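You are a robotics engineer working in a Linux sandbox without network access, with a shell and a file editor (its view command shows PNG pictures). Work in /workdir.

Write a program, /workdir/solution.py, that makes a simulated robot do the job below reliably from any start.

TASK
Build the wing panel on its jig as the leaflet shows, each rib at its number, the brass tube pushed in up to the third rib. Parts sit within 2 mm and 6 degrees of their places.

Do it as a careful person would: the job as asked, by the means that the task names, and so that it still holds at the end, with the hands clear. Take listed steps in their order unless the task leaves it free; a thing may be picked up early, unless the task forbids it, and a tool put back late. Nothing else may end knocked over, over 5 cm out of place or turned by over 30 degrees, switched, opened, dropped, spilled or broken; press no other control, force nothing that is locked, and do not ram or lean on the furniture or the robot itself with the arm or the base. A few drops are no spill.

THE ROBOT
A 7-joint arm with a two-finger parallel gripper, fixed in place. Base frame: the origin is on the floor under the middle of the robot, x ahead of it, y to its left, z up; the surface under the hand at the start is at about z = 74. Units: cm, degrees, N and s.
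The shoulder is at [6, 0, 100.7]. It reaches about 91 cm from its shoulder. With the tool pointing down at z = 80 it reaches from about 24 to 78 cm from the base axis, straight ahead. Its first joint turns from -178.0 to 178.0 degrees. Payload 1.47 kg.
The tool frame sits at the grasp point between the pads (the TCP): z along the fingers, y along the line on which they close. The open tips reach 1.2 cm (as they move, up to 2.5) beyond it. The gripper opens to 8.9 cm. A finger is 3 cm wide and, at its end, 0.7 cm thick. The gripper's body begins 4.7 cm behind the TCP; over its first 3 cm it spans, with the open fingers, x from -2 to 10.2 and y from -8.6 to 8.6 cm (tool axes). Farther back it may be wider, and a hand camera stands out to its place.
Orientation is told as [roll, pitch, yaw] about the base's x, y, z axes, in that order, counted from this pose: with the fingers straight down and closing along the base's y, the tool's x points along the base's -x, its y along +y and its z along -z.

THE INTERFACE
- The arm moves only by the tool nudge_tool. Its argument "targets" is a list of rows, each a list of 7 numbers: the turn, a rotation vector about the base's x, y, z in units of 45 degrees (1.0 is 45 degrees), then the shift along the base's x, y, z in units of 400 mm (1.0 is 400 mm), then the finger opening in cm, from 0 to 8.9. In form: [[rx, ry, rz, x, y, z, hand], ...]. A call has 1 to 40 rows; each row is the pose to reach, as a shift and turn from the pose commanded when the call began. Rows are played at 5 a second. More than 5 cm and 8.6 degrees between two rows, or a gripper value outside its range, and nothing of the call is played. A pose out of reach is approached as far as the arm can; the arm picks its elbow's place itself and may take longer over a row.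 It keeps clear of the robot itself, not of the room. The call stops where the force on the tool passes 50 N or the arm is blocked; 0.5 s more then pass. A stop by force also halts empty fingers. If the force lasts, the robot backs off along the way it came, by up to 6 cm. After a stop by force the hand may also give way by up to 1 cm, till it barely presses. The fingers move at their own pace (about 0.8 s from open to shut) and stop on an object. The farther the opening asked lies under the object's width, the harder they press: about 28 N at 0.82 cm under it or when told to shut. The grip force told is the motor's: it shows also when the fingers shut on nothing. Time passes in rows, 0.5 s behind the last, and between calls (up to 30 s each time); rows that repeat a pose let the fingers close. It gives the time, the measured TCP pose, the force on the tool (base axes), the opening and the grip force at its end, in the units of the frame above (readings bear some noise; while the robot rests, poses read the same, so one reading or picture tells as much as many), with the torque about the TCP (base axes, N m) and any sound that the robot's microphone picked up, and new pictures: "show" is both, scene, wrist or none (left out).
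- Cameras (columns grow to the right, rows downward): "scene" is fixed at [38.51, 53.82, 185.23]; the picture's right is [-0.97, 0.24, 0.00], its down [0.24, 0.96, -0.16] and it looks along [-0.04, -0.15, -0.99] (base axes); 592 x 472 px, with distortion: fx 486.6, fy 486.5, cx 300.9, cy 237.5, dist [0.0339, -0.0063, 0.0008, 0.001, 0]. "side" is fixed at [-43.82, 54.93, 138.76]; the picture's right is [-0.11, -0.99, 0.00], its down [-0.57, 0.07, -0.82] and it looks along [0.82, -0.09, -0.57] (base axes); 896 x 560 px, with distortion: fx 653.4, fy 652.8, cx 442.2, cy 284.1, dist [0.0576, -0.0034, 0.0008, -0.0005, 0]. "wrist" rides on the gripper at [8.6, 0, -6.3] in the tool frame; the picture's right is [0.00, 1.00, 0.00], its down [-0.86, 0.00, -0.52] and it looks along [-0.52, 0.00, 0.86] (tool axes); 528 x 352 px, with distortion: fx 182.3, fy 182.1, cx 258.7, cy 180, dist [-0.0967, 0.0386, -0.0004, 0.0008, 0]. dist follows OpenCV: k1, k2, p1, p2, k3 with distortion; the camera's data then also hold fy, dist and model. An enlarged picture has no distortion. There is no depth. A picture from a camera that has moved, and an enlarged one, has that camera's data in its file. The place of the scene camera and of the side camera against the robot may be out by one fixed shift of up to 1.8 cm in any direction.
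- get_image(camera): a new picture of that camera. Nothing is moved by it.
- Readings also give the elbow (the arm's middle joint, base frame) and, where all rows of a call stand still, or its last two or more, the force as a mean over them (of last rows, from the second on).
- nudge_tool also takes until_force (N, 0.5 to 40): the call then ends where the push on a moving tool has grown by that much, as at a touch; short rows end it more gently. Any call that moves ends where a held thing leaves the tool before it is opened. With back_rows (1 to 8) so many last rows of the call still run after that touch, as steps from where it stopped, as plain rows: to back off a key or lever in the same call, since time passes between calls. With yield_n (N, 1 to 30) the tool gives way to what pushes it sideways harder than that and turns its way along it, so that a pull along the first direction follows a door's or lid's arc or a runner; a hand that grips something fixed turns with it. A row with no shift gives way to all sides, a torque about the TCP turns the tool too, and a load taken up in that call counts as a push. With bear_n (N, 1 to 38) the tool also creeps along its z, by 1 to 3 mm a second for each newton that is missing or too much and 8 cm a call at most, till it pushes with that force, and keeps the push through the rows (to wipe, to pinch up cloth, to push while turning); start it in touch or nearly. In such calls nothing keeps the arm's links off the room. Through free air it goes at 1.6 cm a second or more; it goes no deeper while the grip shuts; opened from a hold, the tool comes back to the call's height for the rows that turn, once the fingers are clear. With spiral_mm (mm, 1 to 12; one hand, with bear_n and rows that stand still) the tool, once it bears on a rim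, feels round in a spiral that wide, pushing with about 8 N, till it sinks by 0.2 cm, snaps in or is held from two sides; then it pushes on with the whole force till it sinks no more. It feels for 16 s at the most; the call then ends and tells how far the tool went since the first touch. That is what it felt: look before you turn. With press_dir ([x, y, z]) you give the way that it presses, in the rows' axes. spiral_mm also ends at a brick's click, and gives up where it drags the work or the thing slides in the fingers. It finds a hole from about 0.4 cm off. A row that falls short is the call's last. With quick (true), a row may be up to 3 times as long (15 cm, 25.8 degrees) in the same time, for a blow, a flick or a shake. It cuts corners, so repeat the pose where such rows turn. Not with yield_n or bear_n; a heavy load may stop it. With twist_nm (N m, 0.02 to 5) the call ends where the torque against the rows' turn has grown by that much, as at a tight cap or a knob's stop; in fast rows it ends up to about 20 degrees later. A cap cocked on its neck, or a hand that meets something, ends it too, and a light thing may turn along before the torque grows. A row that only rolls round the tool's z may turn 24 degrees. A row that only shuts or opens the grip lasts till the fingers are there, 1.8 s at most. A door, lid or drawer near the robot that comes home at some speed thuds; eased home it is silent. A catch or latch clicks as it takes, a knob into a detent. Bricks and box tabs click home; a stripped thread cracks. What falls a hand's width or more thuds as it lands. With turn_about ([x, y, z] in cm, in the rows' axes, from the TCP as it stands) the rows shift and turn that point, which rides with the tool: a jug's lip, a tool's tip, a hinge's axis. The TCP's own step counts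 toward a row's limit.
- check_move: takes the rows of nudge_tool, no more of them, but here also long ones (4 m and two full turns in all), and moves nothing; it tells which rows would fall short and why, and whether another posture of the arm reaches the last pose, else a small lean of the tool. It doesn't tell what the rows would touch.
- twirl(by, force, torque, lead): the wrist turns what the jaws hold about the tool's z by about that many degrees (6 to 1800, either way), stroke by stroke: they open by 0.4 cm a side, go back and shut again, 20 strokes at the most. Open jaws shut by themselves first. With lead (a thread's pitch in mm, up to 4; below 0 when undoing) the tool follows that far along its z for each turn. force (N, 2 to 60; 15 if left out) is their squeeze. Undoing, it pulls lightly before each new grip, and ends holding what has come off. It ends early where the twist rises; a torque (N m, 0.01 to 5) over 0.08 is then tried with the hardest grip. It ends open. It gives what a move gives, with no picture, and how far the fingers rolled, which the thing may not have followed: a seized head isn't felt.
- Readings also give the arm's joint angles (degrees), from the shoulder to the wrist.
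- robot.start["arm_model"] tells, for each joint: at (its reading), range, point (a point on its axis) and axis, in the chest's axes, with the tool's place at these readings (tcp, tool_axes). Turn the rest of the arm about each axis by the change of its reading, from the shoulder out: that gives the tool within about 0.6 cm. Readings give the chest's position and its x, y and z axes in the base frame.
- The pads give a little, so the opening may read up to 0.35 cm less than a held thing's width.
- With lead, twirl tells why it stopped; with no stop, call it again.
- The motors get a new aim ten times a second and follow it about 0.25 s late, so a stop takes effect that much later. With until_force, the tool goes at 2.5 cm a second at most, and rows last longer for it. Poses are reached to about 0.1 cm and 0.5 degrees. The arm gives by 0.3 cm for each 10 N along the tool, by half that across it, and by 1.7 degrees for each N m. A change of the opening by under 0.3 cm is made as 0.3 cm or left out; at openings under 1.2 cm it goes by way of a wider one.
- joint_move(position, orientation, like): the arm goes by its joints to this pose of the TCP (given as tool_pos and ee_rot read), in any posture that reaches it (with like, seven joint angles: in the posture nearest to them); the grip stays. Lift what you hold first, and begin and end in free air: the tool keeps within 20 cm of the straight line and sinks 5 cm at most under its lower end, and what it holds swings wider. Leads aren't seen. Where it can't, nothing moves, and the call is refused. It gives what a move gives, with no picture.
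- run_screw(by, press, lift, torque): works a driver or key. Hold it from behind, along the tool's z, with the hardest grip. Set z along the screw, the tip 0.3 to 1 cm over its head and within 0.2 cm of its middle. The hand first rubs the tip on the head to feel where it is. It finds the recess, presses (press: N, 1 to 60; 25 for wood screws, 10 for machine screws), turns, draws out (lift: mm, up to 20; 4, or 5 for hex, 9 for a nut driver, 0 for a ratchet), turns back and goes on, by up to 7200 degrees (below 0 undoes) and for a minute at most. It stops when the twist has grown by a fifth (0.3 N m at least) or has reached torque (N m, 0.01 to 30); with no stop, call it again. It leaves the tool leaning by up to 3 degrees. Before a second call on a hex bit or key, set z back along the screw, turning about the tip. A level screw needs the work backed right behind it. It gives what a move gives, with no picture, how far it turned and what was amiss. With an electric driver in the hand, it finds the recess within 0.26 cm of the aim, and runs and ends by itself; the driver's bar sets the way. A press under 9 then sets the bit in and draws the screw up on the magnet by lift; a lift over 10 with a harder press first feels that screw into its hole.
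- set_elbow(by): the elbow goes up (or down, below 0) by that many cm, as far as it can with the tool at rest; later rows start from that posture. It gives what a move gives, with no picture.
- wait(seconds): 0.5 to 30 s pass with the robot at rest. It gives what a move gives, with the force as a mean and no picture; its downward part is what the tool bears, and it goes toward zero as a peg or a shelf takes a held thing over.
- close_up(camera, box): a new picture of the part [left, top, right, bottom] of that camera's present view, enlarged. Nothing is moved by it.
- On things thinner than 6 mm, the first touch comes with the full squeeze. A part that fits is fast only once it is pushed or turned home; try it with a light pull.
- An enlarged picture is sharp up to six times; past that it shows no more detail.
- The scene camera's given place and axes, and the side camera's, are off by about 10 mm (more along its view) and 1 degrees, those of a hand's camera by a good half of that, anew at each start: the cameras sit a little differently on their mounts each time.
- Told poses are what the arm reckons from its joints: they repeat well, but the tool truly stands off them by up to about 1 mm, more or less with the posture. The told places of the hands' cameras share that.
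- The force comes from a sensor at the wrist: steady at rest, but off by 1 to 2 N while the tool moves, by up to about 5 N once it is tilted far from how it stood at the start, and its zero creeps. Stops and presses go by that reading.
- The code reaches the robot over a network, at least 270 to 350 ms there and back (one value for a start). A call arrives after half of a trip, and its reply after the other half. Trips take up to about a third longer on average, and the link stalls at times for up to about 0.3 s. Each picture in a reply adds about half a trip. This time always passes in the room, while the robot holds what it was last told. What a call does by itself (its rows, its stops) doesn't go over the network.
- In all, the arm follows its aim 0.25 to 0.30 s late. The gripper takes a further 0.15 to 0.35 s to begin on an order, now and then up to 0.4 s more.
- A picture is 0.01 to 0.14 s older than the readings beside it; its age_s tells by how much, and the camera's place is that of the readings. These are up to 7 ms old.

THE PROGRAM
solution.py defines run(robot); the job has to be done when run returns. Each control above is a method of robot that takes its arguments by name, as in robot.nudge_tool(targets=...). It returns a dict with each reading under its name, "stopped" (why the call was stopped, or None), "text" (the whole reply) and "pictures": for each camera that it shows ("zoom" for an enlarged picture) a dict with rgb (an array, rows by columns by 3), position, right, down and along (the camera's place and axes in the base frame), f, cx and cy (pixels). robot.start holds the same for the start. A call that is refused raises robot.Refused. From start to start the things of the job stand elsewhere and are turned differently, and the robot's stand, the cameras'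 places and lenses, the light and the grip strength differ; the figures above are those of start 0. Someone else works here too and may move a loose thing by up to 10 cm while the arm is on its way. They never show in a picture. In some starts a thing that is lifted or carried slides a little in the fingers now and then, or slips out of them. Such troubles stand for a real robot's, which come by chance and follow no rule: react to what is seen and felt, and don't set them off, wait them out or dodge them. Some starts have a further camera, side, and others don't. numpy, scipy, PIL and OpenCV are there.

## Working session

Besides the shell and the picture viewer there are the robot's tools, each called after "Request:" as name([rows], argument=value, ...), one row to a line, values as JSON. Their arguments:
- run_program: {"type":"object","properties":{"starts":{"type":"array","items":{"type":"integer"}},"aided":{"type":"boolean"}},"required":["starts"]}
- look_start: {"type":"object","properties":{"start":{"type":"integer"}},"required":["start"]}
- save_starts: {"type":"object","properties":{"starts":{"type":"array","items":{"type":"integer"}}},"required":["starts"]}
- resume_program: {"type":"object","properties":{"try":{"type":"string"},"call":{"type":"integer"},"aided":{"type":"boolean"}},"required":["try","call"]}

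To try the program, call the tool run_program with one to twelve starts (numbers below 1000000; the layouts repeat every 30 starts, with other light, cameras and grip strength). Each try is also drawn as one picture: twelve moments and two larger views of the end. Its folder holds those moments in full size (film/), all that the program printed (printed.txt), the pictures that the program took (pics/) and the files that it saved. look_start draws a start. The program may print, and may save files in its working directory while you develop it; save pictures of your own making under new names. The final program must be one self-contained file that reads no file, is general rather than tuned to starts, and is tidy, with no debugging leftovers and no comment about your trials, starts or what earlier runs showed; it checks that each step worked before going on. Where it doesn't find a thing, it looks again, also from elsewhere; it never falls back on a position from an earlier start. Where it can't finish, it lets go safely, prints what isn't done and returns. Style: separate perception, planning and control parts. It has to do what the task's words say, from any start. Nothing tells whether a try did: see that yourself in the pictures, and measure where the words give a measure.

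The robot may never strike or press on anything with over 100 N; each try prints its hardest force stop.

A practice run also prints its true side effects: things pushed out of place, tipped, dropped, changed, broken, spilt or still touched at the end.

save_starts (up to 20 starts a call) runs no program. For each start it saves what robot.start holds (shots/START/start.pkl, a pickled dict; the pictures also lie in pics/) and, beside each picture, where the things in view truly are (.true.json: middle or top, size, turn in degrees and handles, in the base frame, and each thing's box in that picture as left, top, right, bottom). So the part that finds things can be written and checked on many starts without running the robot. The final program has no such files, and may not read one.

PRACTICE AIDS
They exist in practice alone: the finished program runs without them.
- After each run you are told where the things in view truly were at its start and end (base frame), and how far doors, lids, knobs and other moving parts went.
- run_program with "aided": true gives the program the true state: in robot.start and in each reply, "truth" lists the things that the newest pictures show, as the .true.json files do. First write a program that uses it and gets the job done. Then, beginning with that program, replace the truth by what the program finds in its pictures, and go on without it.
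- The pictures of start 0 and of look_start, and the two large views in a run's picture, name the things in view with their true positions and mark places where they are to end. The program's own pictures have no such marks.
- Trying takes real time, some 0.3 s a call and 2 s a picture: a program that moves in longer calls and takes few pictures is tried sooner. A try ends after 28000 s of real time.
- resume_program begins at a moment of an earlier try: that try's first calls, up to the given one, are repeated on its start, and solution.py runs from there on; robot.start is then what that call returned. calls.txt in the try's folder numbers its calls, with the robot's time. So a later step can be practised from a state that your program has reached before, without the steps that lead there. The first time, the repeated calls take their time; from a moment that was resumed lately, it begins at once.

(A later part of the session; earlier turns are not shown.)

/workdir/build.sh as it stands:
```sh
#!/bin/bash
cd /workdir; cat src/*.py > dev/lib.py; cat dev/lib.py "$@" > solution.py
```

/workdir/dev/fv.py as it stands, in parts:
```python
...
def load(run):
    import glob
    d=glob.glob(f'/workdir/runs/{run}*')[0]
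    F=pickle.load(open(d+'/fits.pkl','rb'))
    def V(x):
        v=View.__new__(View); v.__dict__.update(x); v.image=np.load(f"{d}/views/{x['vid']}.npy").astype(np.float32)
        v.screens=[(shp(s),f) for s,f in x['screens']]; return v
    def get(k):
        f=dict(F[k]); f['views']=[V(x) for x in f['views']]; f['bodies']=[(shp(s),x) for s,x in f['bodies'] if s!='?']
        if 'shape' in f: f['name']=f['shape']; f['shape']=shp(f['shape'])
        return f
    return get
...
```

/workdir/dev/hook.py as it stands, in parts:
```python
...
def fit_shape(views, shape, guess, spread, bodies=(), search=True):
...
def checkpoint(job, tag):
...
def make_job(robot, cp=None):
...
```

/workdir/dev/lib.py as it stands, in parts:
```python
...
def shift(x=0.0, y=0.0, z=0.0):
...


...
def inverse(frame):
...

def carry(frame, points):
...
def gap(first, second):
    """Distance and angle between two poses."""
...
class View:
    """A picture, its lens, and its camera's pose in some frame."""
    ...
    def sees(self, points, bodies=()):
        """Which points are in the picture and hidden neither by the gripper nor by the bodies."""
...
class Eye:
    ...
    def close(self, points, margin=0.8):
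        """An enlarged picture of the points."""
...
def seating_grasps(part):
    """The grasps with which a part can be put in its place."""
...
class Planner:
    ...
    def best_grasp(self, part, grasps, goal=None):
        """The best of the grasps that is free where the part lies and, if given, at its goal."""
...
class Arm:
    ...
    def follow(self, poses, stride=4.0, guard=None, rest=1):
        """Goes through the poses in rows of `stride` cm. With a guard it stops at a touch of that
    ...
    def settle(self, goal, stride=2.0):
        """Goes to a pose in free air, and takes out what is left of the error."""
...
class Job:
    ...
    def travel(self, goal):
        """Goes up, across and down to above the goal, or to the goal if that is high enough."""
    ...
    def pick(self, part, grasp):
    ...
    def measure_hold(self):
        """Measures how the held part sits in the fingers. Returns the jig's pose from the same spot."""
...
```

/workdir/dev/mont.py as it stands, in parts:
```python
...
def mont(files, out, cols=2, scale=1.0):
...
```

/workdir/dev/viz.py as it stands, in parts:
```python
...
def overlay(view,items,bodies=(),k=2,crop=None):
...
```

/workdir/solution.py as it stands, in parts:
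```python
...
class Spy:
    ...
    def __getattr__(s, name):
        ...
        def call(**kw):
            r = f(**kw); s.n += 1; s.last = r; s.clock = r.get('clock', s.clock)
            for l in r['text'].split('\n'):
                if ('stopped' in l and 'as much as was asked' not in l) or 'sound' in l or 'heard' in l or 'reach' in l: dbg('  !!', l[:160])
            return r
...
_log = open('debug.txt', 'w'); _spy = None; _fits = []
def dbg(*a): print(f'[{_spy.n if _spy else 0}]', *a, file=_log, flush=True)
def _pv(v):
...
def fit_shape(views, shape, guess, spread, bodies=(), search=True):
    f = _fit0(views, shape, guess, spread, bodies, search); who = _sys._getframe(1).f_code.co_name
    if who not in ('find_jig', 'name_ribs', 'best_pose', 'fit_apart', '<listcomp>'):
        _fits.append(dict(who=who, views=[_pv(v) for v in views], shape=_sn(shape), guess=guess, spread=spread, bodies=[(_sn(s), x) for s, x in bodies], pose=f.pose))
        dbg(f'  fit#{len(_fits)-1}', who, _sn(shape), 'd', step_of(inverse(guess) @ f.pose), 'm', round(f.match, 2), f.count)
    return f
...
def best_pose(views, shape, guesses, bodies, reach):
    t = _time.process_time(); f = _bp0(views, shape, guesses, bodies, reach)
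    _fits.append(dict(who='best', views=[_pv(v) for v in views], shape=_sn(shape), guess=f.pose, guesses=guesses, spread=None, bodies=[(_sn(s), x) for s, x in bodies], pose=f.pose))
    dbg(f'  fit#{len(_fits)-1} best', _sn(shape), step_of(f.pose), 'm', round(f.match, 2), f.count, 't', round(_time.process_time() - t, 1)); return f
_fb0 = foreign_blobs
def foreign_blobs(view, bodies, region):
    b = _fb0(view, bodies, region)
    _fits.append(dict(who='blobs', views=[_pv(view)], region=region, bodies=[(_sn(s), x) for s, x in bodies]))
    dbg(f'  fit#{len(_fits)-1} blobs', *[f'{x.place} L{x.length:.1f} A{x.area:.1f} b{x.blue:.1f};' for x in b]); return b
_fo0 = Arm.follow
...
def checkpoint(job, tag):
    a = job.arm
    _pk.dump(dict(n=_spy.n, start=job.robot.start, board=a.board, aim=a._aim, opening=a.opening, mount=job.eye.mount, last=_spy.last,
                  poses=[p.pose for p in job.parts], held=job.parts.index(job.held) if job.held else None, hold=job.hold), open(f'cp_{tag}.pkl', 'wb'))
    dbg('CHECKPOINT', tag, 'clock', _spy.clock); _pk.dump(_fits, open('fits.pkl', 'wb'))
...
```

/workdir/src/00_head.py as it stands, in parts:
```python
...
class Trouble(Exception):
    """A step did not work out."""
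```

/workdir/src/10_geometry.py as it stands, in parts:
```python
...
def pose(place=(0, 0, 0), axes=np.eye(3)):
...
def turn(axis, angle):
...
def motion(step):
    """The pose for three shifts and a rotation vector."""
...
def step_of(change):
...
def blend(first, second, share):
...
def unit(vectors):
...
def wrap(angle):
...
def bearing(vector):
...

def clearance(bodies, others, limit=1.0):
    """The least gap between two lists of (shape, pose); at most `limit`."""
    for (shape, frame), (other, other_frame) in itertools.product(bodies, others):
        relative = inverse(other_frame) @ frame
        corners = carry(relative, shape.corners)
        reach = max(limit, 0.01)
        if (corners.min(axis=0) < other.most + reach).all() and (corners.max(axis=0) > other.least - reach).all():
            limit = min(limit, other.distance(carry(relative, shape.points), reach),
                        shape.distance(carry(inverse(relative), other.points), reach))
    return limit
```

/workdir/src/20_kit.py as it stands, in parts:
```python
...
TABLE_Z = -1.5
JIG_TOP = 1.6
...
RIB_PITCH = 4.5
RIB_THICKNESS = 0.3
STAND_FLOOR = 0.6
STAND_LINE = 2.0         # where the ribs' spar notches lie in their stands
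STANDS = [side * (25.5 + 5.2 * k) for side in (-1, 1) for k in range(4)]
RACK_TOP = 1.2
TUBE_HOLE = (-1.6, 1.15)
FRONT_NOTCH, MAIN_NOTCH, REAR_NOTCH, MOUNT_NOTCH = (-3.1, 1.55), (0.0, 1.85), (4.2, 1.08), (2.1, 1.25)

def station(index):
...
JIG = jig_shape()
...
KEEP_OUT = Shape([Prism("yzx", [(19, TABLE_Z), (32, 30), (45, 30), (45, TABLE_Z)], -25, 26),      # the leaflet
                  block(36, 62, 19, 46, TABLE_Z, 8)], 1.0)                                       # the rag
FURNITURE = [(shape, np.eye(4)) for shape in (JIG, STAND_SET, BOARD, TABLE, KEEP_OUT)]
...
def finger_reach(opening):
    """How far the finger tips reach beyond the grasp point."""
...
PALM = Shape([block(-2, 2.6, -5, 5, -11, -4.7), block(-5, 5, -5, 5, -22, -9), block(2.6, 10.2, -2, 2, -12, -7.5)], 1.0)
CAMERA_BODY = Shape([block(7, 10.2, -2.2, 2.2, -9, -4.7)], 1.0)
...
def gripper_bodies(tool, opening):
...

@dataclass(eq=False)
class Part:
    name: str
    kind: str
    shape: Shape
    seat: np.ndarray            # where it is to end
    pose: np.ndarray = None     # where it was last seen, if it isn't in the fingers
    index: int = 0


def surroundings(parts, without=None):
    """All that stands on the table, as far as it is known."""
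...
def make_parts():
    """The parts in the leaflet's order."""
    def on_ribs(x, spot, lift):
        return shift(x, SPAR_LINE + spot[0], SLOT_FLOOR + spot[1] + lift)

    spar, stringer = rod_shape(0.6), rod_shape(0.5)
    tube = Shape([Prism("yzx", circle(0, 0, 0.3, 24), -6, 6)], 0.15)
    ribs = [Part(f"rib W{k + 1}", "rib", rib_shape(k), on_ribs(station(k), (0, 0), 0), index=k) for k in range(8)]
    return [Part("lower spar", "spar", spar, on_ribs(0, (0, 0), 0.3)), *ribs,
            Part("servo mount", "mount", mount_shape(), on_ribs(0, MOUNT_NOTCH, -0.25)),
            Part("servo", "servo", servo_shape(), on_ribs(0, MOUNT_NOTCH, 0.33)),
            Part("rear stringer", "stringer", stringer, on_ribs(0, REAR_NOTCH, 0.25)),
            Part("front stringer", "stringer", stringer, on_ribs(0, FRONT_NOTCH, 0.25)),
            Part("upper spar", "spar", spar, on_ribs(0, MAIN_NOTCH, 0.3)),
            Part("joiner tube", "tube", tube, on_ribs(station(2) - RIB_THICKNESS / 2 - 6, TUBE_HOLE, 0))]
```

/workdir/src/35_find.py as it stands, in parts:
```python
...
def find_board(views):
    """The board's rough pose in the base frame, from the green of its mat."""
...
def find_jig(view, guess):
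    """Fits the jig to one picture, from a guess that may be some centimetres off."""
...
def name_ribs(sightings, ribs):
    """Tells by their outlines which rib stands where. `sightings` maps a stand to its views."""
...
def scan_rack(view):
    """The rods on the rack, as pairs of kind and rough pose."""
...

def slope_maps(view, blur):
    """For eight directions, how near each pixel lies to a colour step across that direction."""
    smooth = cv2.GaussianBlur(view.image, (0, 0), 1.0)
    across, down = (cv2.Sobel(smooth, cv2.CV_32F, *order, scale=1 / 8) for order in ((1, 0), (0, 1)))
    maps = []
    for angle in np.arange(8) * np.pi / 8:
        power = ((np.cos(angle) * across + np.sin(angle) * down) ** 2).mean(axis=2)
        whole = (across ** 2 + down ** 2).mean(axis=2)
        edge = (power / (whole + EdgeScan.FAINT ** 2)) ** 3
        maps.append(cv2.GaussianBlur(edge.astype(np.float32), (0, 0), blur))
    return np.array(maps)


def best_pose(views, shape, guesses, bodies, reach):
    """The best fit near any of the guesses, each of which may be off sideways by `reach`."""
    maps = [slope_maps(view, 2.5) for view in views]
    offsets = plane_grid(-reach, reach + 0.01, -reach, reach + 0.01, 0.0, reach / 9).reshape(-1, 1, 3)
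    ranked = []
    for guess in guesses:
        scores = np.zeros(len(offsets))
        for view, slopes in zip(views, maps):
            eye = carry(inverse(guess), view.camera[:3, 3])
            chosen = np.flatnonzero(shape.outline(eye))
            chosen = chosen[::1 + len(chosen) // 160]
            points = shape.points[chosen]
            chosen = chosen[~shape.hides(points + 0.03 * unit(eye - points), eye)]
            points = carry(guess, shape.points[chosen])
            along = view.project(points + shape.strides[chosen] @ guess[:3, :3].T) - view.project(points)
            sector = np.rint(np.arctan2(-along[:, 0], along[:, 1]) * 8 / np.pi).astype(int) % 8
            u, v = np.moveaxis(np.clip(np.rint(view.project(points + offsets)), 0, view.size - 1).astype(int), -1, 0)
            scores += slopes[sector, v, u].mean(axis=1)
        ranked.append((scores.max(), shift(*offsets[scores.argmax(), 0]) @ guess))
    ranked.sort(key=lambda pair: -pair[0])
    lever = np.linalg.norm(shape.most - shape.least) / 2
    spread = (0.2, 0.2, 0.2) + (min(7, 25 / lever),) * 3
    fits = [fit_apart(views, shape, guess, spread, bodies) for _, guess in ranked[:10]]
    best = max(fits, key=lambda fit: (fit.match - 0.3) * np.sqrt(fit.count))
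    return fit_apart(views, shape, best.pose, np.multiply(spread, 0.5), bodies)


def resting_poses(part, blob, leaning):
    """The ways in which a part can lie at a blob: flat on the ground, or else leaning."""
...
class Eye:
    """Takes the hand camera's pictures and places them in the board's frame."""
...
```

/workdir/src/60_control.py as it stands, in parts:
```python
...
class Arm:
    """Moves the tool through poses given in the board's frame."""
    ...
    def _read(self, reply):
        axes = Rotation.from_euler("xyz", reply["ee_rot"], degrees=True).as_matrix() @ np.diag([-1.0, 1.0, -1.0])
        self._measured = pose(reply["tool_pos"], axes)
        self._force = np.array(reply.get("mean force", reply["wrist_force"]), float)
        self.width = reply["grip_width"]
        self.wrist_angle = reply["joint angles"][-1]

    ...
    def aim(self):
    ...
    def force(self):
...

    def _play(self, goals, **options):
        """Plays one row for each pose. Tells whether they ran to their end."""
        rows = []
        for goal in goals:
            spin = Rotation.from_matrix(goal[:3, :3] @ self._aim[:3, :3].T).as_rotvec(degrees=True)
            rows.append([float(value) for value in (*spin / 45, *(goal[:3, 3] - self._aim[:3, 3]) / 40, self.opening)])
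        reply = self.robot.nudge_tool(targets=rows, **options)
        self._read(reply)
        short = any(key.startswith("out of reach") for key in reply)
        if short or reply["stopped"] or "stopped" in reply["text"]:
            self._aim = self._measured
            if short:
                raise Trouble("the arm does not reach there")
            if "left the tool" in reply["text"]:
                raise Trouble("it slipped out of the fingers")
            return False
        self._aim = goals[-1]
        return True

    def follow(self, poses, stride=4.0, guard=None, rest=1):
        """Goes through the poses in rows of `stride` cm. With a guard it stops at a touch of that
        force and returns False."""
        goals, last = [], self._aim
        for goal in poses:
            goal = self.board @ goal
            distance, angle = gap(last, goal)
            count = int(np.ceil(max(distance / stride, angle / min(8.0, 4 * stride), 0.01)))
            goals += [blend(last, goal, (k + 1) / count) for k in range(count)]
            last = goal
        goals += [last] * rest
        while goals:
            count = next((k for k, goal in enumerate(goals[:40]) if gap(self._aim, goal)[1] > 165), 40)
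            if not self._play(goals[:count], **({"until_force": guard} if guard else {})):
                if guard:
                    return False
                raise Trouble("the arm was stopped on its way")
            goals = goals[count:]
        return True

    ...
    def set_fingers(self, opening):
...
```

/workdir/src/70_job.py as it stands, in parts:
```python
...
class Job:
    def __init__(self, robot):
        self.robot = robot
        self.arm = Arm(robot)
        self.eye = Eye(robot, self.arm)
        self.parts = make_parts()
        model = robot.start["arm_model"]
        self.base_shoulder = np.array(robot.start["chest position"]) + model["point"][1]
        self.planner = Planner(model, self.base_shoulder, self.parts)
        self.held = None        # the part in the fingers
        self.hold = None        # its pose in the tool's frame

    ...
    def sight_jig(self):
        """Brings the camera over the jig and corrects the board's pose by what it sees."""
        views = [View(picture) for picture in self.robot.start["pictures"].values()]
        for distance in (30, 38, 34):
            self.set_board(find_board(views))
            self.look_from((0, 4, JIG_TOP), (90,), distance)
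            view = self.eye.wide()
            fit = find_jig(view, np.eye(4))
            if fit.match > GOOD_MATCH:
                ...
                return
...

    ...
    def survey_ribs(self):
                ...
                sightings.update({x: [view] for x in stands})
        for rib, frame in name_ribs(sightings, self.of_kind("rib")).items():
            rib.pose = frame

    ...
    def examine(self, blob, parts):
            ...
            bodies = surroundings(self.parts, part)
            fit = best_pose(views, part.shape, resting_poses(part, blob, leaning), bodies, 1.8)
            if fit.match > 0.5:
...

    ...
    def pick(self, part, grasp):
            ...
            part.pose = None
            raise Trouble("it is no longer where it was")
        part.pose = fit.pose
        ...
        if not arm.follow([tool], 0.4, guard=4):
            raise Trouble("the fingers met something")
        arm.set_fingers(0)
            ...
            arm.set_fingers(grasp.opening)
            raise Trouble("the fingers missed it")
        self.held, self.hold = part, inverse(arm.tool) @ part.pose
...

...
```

View /workdir/runs/010_start4/film.png

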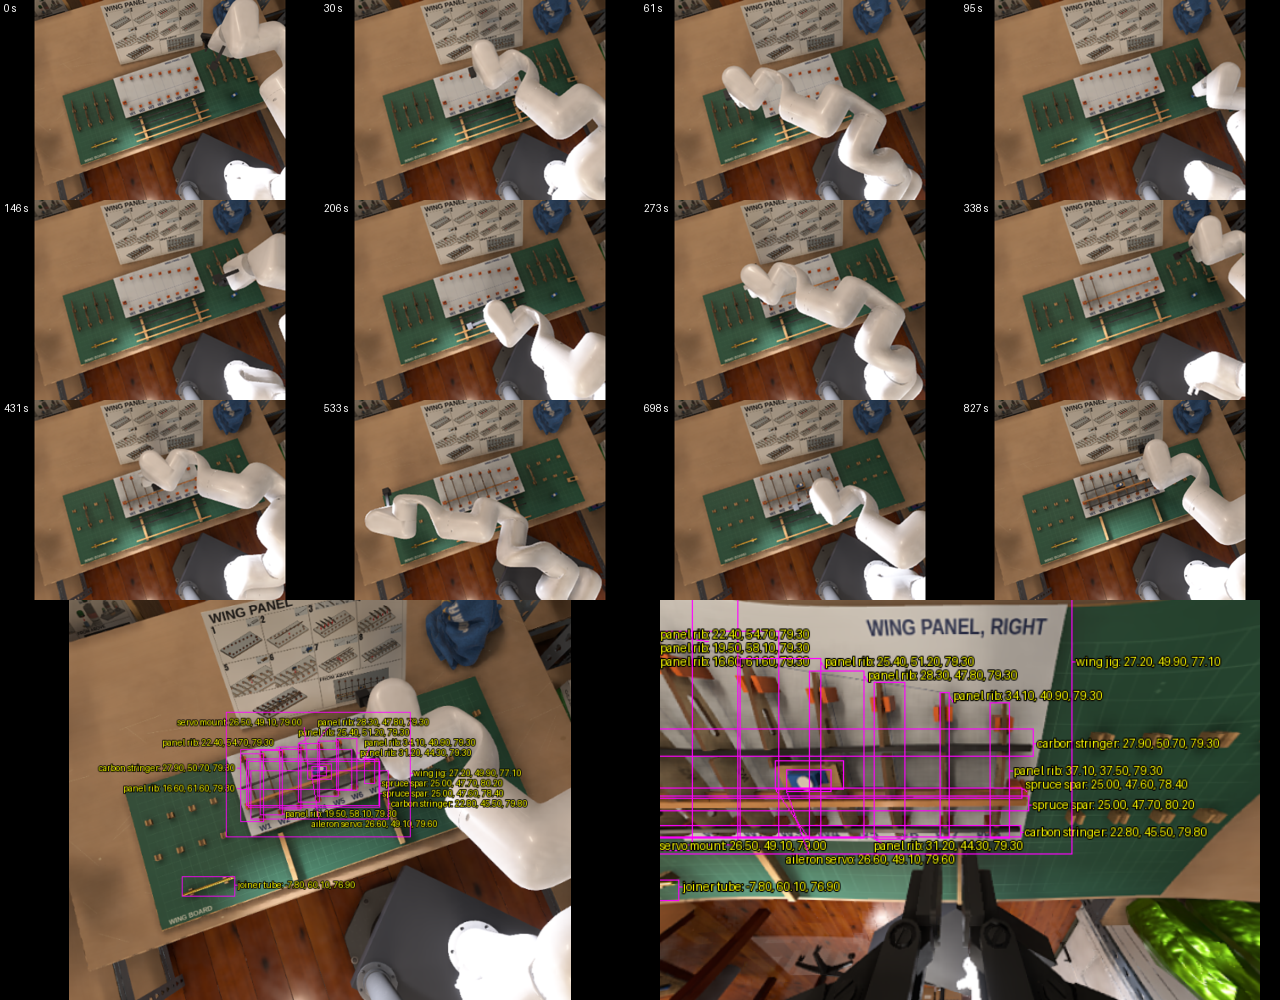

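```bash
cd /workdir
grep CHECK runs/010_start4/debug.txt | tail -3; cat > dev/e1.py <<'EOF'
def run(robot):
    job = make_job(robot, '010_start4/cp_13'); arm = job.arm
    try:
        part = job.parts[-1]
        grasp = job.planner.best_grasp(part, seating_grasps(part), shift(x=-1.2) @ part.seat)
        job.pick(part, grasp); hold = job.hold
        before = shift(x=station(0) - station(2) - 0.6)
        goal = before @ part.seat @ inverse(job.hold)
        job.travel(goal); arm.settle(goal)
        jig = job.measure_hold(); job.hold = hold
        checkpoint(job, 'tube')
        goal = jig @ part.seat @ inverse(job.hold)
        arm.settle(before @ goal)
        tip = carry(arm.tool @ job.hold, (6, 0, 0))
        v = job.eye.close(tip); fit_shape([v], job.parts[1].shape, job.parts[1].seat, (.05, .1, .1, .1, .1, .1), [(part.shape, arm.tool @ job.hold)])
        arm.follow([shift(x=-1.2) @ goal], 0.15, guard=4)
        v = job.eye.close(tip); fit_shape([v], job.parts[1].shape, job.parts[1].seat, (.05, .1, .1, .1, .1, .1), [(part.shape, arm.tool @ job.hold)])
        robot.get_image(camera='wrist')
    finally:
        checkpoint(job, 'end')
EOF
./build.sh dev/hook.py dev/e1.py
```

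```text
[404] CHECKPOINT 12 clock 785.7
[429] CHECKPOINT 13 clock 826.1
[429] CHECKPOINT end clock 826.1
```

Request:
resume_program(try="010_start4", call=429)

```text
start 4: the program ran to its end; ended at 877 s after 26 calls; force stops 0; side effects: wing joiner is still touched; picture: runs/011_start4/film.png
truly, at the start (base frame, cm): panel rib middle [48.5, 27.8, 77.3], turned -45.0 degrees; panel rib middle [4.8, 70.9, 77.3], turned -45.0 degrees; panel rib middle [-2.8, 78.0, 77.3], turned -45.0 degrees; panel rib middle [55.1, 19.6, 77.3], turned -45.0 degrees; panel rib middle [7.7, 66.4, 77.3], turned -45.0 degrees; panel rib middle [50.9, 22.8, 77.3], turned -45.0 degrees; panel rib middle [-0.2, 73.3, 77.3], turned -45.0 degrees; panel rib middle [43.0, 29.6, 77.3], turned -45.0 degrees; spruce spar middle [11.9, 34.5, 77.0], turned -45.0 degrees; spruce spar middle [14.1, 36.7, 77.0], turned -45.0 degrees; carbon stringer middle [16.3, 38.9, 76.9], turned -45.0 degrees; carbon stringer middle [18.4, 41.1, 76.9], turned -45.0 degrees; servo mount middle [49.4, 11.2, 76.0], turned 131.0 degrees; aileron servo middle [38.3, 16.0, 76.9], turned 150.0 degrees; joiner tube middle [-7.8, 60.1, 76.9], turned -45.0 degrees; wing jig middle [27.2, 49.9, 77.1], turned -45.0 degrees
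truly, at the end (base frame, cm): panel rib middle [16.6, 61.5, 79.3], turned -45.0 degrees; panel rib middle [19.5, 58.1, 79.3], turned -45.0 degrees; panel rib middle [22.4, 54.7, 79.3], turned -45.0 degrees; panel rib middle [25.4, 51.2, 79.3], turned -45.0 degrees; panel rib middle [28.3, 47.7, 79.3], turned -45.0 degrees; panel rib middle [31.2, 44.3, 79.3], turned -45.0 degrees; panel rib middle [34.1, 40.9, 79.3], turned -45.0 degrees; panel rib middle [37.1, 37.4, 79.3], turned -45.0 degrees; spruce spar middle [25.0, 47.6, 80.2], turned -45.0 degrees; spruce spar middle [24.9, 47.6, 78.4], turned -45.0 degrees; carbon stringer middle [22.8, 45.4, 79.9], turned -45.0 degrees; carbon stringer middle [27.9, 50.7, 79.4], turned -45.0 degrees; servo mount middle [26.5, 49.1, 79.0], turned 135.0 degrees; aileron servo middle [26.5, 49.1, 79.6], turned -45.0 degrees; joiner tube middle [13.8, 56.3, 79.3], turned -45.0 degrees; wing board middle [22.6, 45.3, 75.5], turned -45.0 degrees
```

```bash
cd /workdir && cut -c1-160 runs/011_start4/debug.txt; python3 - <<'EOF'
import sys; sys.path.insert(0,'/workdir/dev')
from fv import *
get=load('011'); ims=[]
for n in range(10):
    try: f=get(n)
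    except IndexError: break
    if f['who'] in('run',) or (f['who']=='measure_hold' and n==1):
        for v in f['views']: ims.append(overlay(v,[(f['shape'],f['pose'])],f['bodies'],1.2))
mont(ims,'/workdir/v/m.png',2)
EOF
```

```text
[432]   fit#0 pick joiner tube d [ 0.01  0.09 -0.01 -0.    0.03  0.01] m 0.69 187
[436]   settle 3 [ 0.03 -0.04 -0.03 -0.   -0.13  0.35]
[437]   move ok at [-38.32 -10.96   3.64] togo [ 0.06  0.04 -0.08] f [0.4 0.3 0.4] w 1.87
[445]   settle 3 [-0.02  0.01 -0.02 -0.    0.13  0.19]
[446]   fit#1 measure_hold joiner tube d [-0.02  0.01  0.03  0.   -0.18 -0.07] m 0.79 111
[446]   fit#2 measure_hold joiner tube d [-0.    0.01  0.   -0.   -0.01  0.01] m 0.73 104
[447]   fit#3 register JIG d [-0.03  0.03  0.    0.   -0.   -0.02] m 0.65 121
[447] CHECKPOINT tube clock 856.4
[450]   settle 3 [-0.04 -0.02  0.1   0.    0.23  0.18]
[451]   fit#4 run rib W1 d [ 0.01  0.1   0.01 -0.   -0.    0.  ] m 0.57 26
[453]   move ok at [-20.36   1.76   6.05] togo [-0.02 -0.   -0.01] f [ 0.4 -0.   0. ] w 0.54
[454]   fit#5 run rib W1 d [-0.   -0.09  0.08 -0.02  0.01  0.01] m 0.44 30
[454] CHECKPOINT end clock 875.4
```

View /workdir/v/m.png

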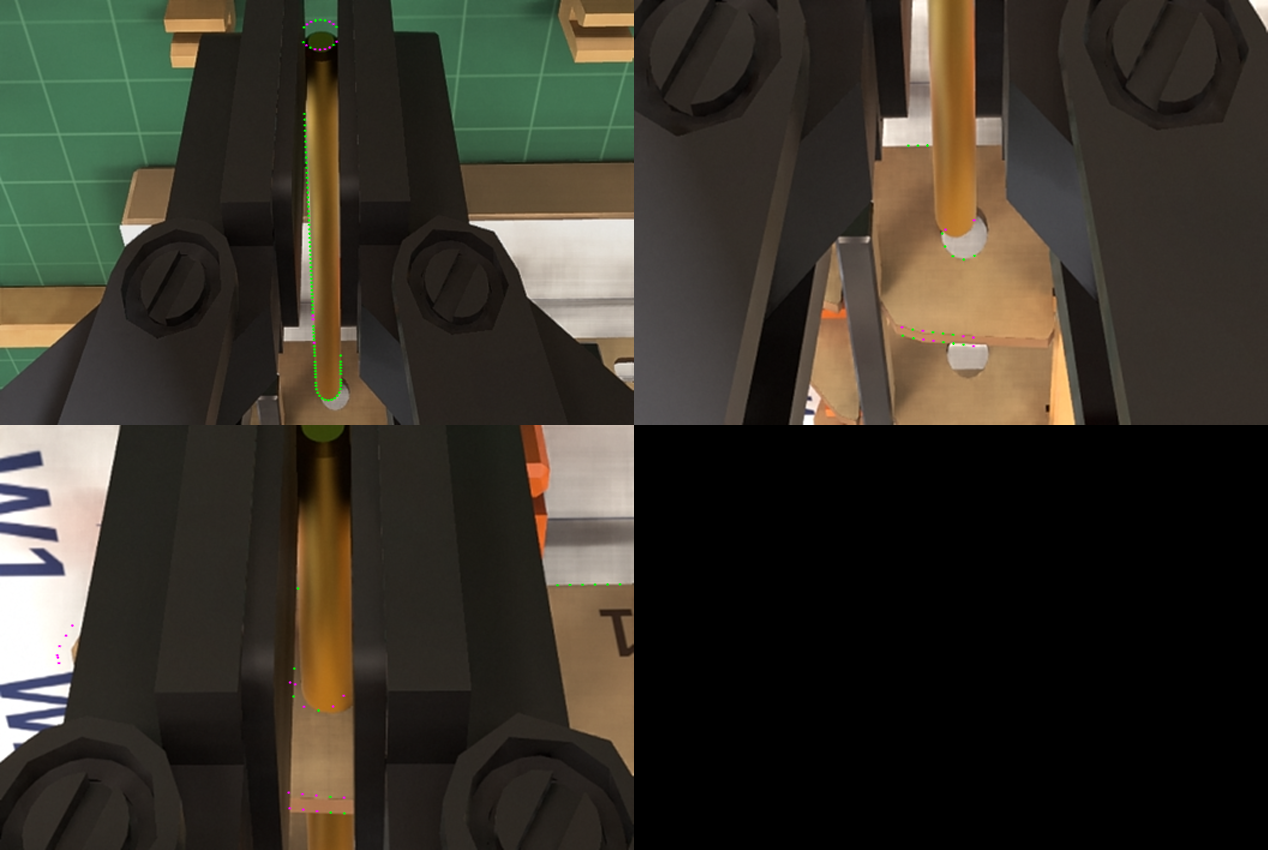

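```bash
cd /workdir
python3 - <<'EOF'
import sys; sys.path.insert(0,'/workdir/dev')
from fv import *
get=load('010'); ims=[]
for n in (40,46,50,52):
    f=get(n)
    for v in f['views'][:1 if n<50 else 2]: ims.append(overlay(v,[(f['shape'],f['pose'])],f['bodies'],1.2))
mont(ims,'/workdir/v/m.png',2)
EOF
```

```text
(no output)
```

View /workdir/v/m.png

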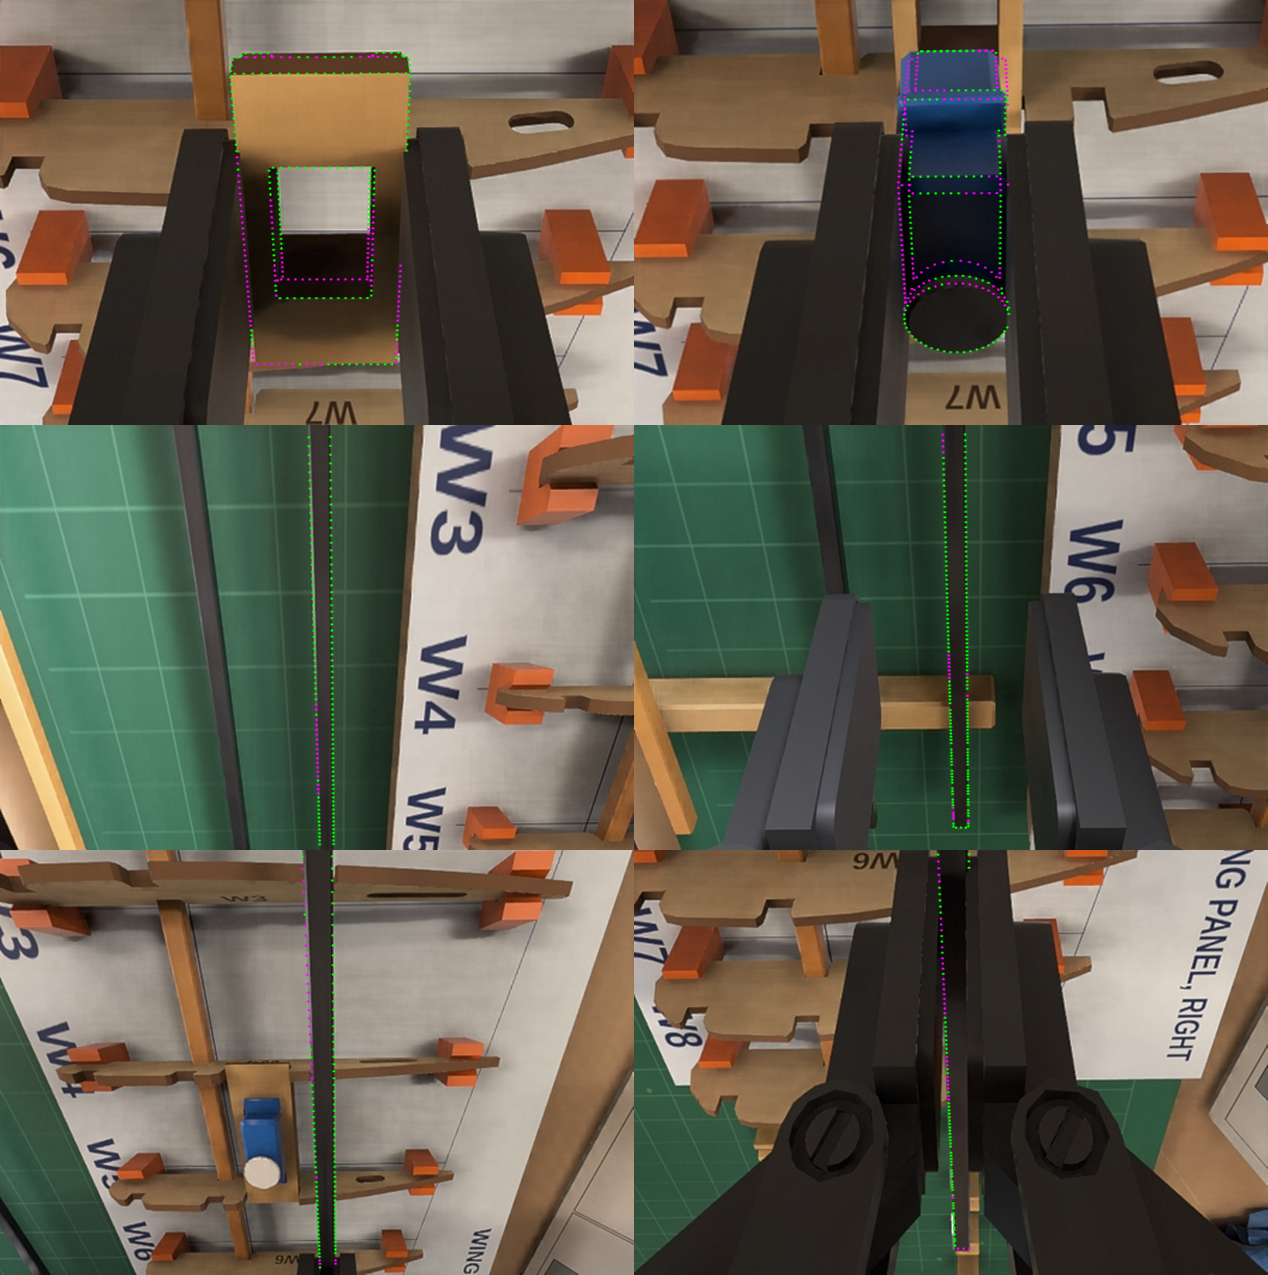

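```bash
cd /workdir && python3 - <<'EOF'
p='src/00_head.py'; s=open(p).read()
s=s.replace('''    """A step did not work out."""
''','''    """A step did not work out."""


class Slip(Trouble):
    """What was held has left the fingers."""
''')
open(p,'w').write(s)

p='src/20_kit.py'; s=open(p).read()
s=s.replace("(-3.1, 1.55), (0.0, 1.85), (4.2, 1.08), (2.1, 1.25)","(-3.1, 1.5), (0.0, 1.82), (4.2, 1.0), (2.1, 1.22)")
s=s.replace("RACK_TOP = 1.2\n","RACK_TOP = 1.2\nCRADLE = (-32.0, -11.0, 1.4)\n")
s=s.replace("on_ribs(0, MOUNT_NOTCH, 0.33)","on_ribs(0, MOUNT_NOTCH, 0.28)")
s=s.replace('''    index: int = 0

''','''    trace: np.ndarray = None    # where to look first when it is missing
    done: bool = False

''')
s=s.replace(", on_ribs(station(k), (0, 0), 0), index=k)",", on_ribs(station(k), (0, 0), 0))")
s=s.replace('''@dataclass(eq=False)
class Part:''','''RODS = ("spar", "stringer")
SMALL = ("mount", "servo")


@dataclass(eq=False)
class Part:''')
open(p,'w').write(s)
EOF
cat > src/50_plan.py <<'EOF'
# ======================================================================================
# Planning
# ======================================================================================

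UP = np.array([0.0, 0.0, 1.0])
SAFE_HEIGHT = 6.6       # what travels stays over this
TUBE_STUB = 1.3         # the tube is let go this far short of W3, and then pushed
TURNING_LEAN = 62       # a quarter turn begins at this lean, so that the camera ends clear of the mat
TURNING_DROP = 0.3
PARKING = [(33, -10), (39, -10), (28, -10), (33, 13), (-32, 13)]


def hand(heading, lean=0.0):
    """The tool pointing down with its camera toward `heading`; a lean swings the tips that way."""
    return turn("z", heading) @ turn("x", 180) @ turn("y", lean)


def split_heading(tool):
    """A tool's heading, and the least tilt that takes the upright tool to it."""
    tilt = Rotation.align_vectors([tool[:3, 2]], [-UP])[0]
    return bearing(tilt.inv().apply(tool[:3, 0])), tilt.as_rotvec(degrees=True)


def lowest(bodies):
    return min(carry(frame, shape.corners if shape in (PALM, CAMERA_BODY) else shape.points)[:, 2].min()
               for shape, frame in bodies)


def raised(tool, height):
    return shift(z=height) @ tool


def drawn_back(tool, distance):
    """The pose moved as nearly upward as the plane of the pads allows."""
    return shift(*distance * unit(UP - tool[2, 1] * tool[:3, 1])) @ tool


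@dataclass
class Grasp:
    grip: np.ndarray        # the tool's pose in the part's frame
    width: float
    cost: float = 0.0


@dataclass
class Move:
    part: Part
    grasp: Grasp
    opening: float          # of the fingers on their way to the part
    target: np.ndarray      # where the part is let go
    seating: bool


def pinch(tips, axes, width, cost=0.0):
    return Grasp(shift(*tips) @ axes @ shift(z=-finger_reach(width)), width, cost)


def corner_rise(lean):
    """How far the middle of a leaning finger tip lies over its lower corner."""
    return 1.55 * abs(np.sin(np.radians(lean)))


def seating_grasps(part):
    """The grasps with which a part can be put in its place."""
    if part.kind == "rib":
        return [pinch((0, y, z + corner_rise(lean)), hand(90, lean), RIB_THICKNESS, lean / 20 + abs(y - 2.7) / 4 + z)
                for lean in range(0, 45, 5) for y in (2.7, 3.4, 2.2, 4.5, 0.8) for z in (0.3, 0.9)]
    if part.kind == "tube":
        return [pinch((-6.2, 0, -0.5), hand(180), 0.6)]
    if part.kind == "mount":
        return [pinch((x, 0, z), hand(heading, lean), 2.0, abs(x) + z + abs(lean) / 20)
                for heading in (180, 0) for x in (0, 0.35, -0.35) for z in (-0.3, -0.1, 0.1) for lean in (0, 12, -12)]
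    if part.kind == "servo":
        return [pinch((x, 0, 0.25), hand(heading), 1.2, abs(x)) for heading in (180, 0) for x in (0, 0.35, -0.35)]
    side = part.shape.most[1] * 2
    return [pinch((x, 0, -side / 2 - depth), hand(heading), side, abs(x) / 12 + (heading == 0) * 0.1 - depth)
            for heading in (180, 0) for x in RIB_PITCH * np.array([0, 1, -1]) for depth in (0.55, 0.2, -0.1)]


def nearest_roll(frame):
    """The quarter turn about its long axis at which a small part lies."""
    return max((0, 90, -90, 180), key=lambda roll: (frame @ turn("x", -roll))[2, 2])


def laid(part, axes, x=0.0, y=0.0):
    """The pose of a part that rests on the mat, turned as `axes`."""
    return shift(x, y, -carry(axes, part.shape.points)[:, 2].min()) @ axes


def handling_grasps(part):
    """Further grasps, good for taking a part to where it can be gripped anew."""
    if part.kind == "rib":
        return [pinch((0, y, z + corner_rise(lean)), hand(heading, lean), RIB_THICKNESS, abs(lean) / 20 + abs(y - 1) / 4 + z)
                for heading in (90, -90) for lean in (0, 15, 30, -15) for y in (1, -1, 2.7, 4.5) for z in (0.5, 1.0, 1.5)]
    if part.kind in SMALL:
        axes = turn("x", nearest_roll(part.pose))
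        corners = carry(axes, part.shape.corners)
        length, width, _ = np.ptp(corners, axis=0)
        contact = carry(axes, (0, 0, 0.1 if part.kind == "servo" else 0.4))
        depths = corners[:, 2].min() + np.array([0.2, 0.45, 0.7])
        sides = [pinch((x * length, 0, z + corner_rise(lean) / 2), hand(heading, lean), width, abs(x) + abs(lean) / 30 + z)
                 for heading in (0, 180) for x in (0, 0.25, -0.25, 0.5, -0.5) for z in depths for lean in (0, 25, -25, 50)]
        ends = [pinch((0, contact[1] + y, z), hand(heading, lean), length, abs(y) / 2 + abs(lean) / 30 + z)
                for heading in (90, -90) for y in (0, 0.8, -0.8) for z in depths for lean in (0, 20, -20) if z < contact[2] - 0.1]
        grasps = ends + sides if abs(axes[2, 2]) < 0.5 else sides + ends
        return [Grasp(inverse(axes) @ grasp.grip, grasp.width, grasp.cost + (rank >= len(ends) and axes[2, 2] ** 2 < 0.5))
                for rank, grasp in enumerate(grasps)]
    side, half = part.shape.most[1] * 2, part.shape.most[0]
    return [pinch((share * half, 0, -side / 2 - depth), hand(heading), side, abs(share) * 3 - depth)
            for heading in (180, 0) for share in np.linspace(-0.5, 0.5, 9) for depth in (0.3, -0.1)]


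def turning_axes(part):
    """How a small part is to lie so that a quarter turn from the +x side rights it."""
    roll = nearest_roll(part.pose)
    return turn("z", -90 if roll == -90 else 90) @ turn("x", roll)


def turning_grasp(part):
    """A grasp by the two ends, as deep as the mat allows before and after the quarter turn."""
    axes = turning_axes(part)
    corners = carry(axes, part.shape.corners)
    x, _, z = corners.min(axis=0) + 0.14
    tips = (x - TURNING_DROP + corner_rise(90 - TURNING_LEAN), 0, z + corner_rise(TURNING_LEAN))
    grasp = pinch(tips, hand(180, TURNING_LEAN), np.ptp(corners[:, 1]))
    return Grasp(inverse(axes) @ grasp.grip, grasp.width)


def rests(part):
    """Places where a part can be laid down to be gripped anew."""
    if part.kind == "rib":
        return [shift(x, STAND_LINE, STAND_FLOOR) for x in sorted(STANDS, key=lambda x: abs(x - 20))]
    if part.kind == "tube":
        return [shift(*CRADLE) @ turn("z", yaw) for yaw in (0, 180)]
    if part.kind in RODS:
        return [shift(0, y, RACK_TOP + part.shape.most[2]) @ turn("z", yaw)
                for y in (-12.2, -9.1, -15.3, -5.9) for yaw in (0, 180)]
    turns = [turn("z", yaw) for yaw in (0, 180)] if nearest_roll(part.pose) == 0 else [turning_axes(part)]
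    return [laid(part, axes, x, y) for x, y in PARKING for axes in turns]


def nearest_twin(part, frame):
    """Of the poses that look alike for this part, the one most like its seat's. A rod is taken
    to lie level across its width."""
    if part.kind in ("rib", "servo"):
        return frame
    if part.kind != "mount":
        across = unit(np.cross(UP, frame[:3, 0]))
        frame = pose(frame[:3, 3], np.c_[frame[:3, 0], across, np.cross(frame[:3, 0], across)])
    return frame if frame[0, 0] > 0 else frame @ turn("z", 180)


def displacement(part, frame, other):
    """The largest shift of a part's middle or ends between two poses."""
    middle = (part.shape.least + part.shape.most) / 2
    half = (part.shape.most - part.shape.least) / 2
    marks = middle + np.outer((-1, 0, 1), half * (half == half.max()))
    return np.linalg.norm(carry(frame, marks) - carry(other, marks), axis=1).max()


def is_seated(part):
    if part.pose is None:
        return False
    lengthwise = abs(part.pose[0, 3] - part.seat[0, 3]) if part.kind in RODS else 0.0
    return displacement(part, part.pose, part.seat) < 0.22 and lengthwise < 0.14 and gap(part.pose, part.seat)[1] < 5


class Planner:
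    """Chooses views, grasps and ways, from the arm's build and from what stands on the table."""

    def __init__(self, model, parts):
        points, axes = np.array(model["point"]), np.array(model["axis"])
        self.span = np.linalg.norm(points[3] - points[1]) + np.linalg.norm(points[5] - points[3])
        offset = np.array(model["tcp"]) - points[5]
        self.hand_length = abs(offset @ axes[6])
        self.wrist_offset = np.linalg.norm(np.cross(offset, axes[6]))
        self.shoulder = None        # known once the board is
        self.parts = parts

    def twist(self, tool):
        """The tool's heading against the direction in which the arm points."""
        return wrap(split_heading(tool)[0] - bearing(tool[:3, 3] - self.shoulder))

    def reaches(self, tool):
        flange = carry(tool, (0, 0, -self.hand_length))
        inward = self.shoulder - flange
        wrist = flange + self.wrist_offset * unit(inward - (inward @ tool[:3, 2]) * tool[:3, 2])
        stretch = np.linalg.norm(wrist - self.shoulder)
        return tool[2, 2] < -0.4 and 20 < stretch < self.span - 1.3 and abs(self.twist(tool)) < 160

    def aloft(self, tool, opening, load=None):
        """The pose raised, if need be, to where the hand and its load pass over everything."""
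        bodies = gripper_bodies(tool, opening) + ([(load[0], tool @ load[1])] if load else [])
        return raised(tool, max(0.0, SAFE_HEIGHT - lowest(bodies)))

    def way(self, start, twist, goal, opening, load=None):
        """Poses from `start`, where the wrist has the given twist, over everything to above the goal."""
        ends = [self.aloft(tool, opening, load) for tool in (start, goal)]
        twists = (twist, self.twist(goal))
        headings = [bearing(tool[:3, 3] - self.shoulder) + angle for tool, angle in zip(ends, twists)]
        headings = [near + wrap(split_heading(tool)[0] - near) for tool, near in zip(ends, headings)]
        tilts = [split_heading(tool)[1] for tool in ends]
        swing = max(abs(headings[1] - headings[0]), np.linalg.norm(tilts[1] - tilts[0]))
        count = 2 + int(max(gap(*ends)[0] / 8, swing / 15))
        for bow in (0, -4, 4, -8, -14):
            poses = []
            for share in np.linspace(0, 1, count):
                place = ends[0][:3, 3] * (1 - share) + ends[1][:3, 3] * share + (0, bow * np.sin(np.pi * share), 0)
                tilt = motion(np.r_[0, 0, 0, tilts[0] * (1 - share) + tilts[1] * share])
                tool = shift(*place) @ tilt @ hand(headings[0] * (1 - share) + headings[1] * share)
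                poses.append(self.aloft(tool, opening, load))
            bodies = [body for tool in poses[1:-1] for body in gripper_bodies(tool, opening)]
            bodies += [(load[0], tool @ load[1]) for tool in poses[1:-1] if load]
            if clearance(bodies, [(KEEP_OUT, np.eye(4))]) > 0.3:
                break
        return poses

    def viewpoint(self, mount, target, headings, distance, leans=(0,)):
        """A free pose from which the camera looks at the target, for the first heading that has one."""
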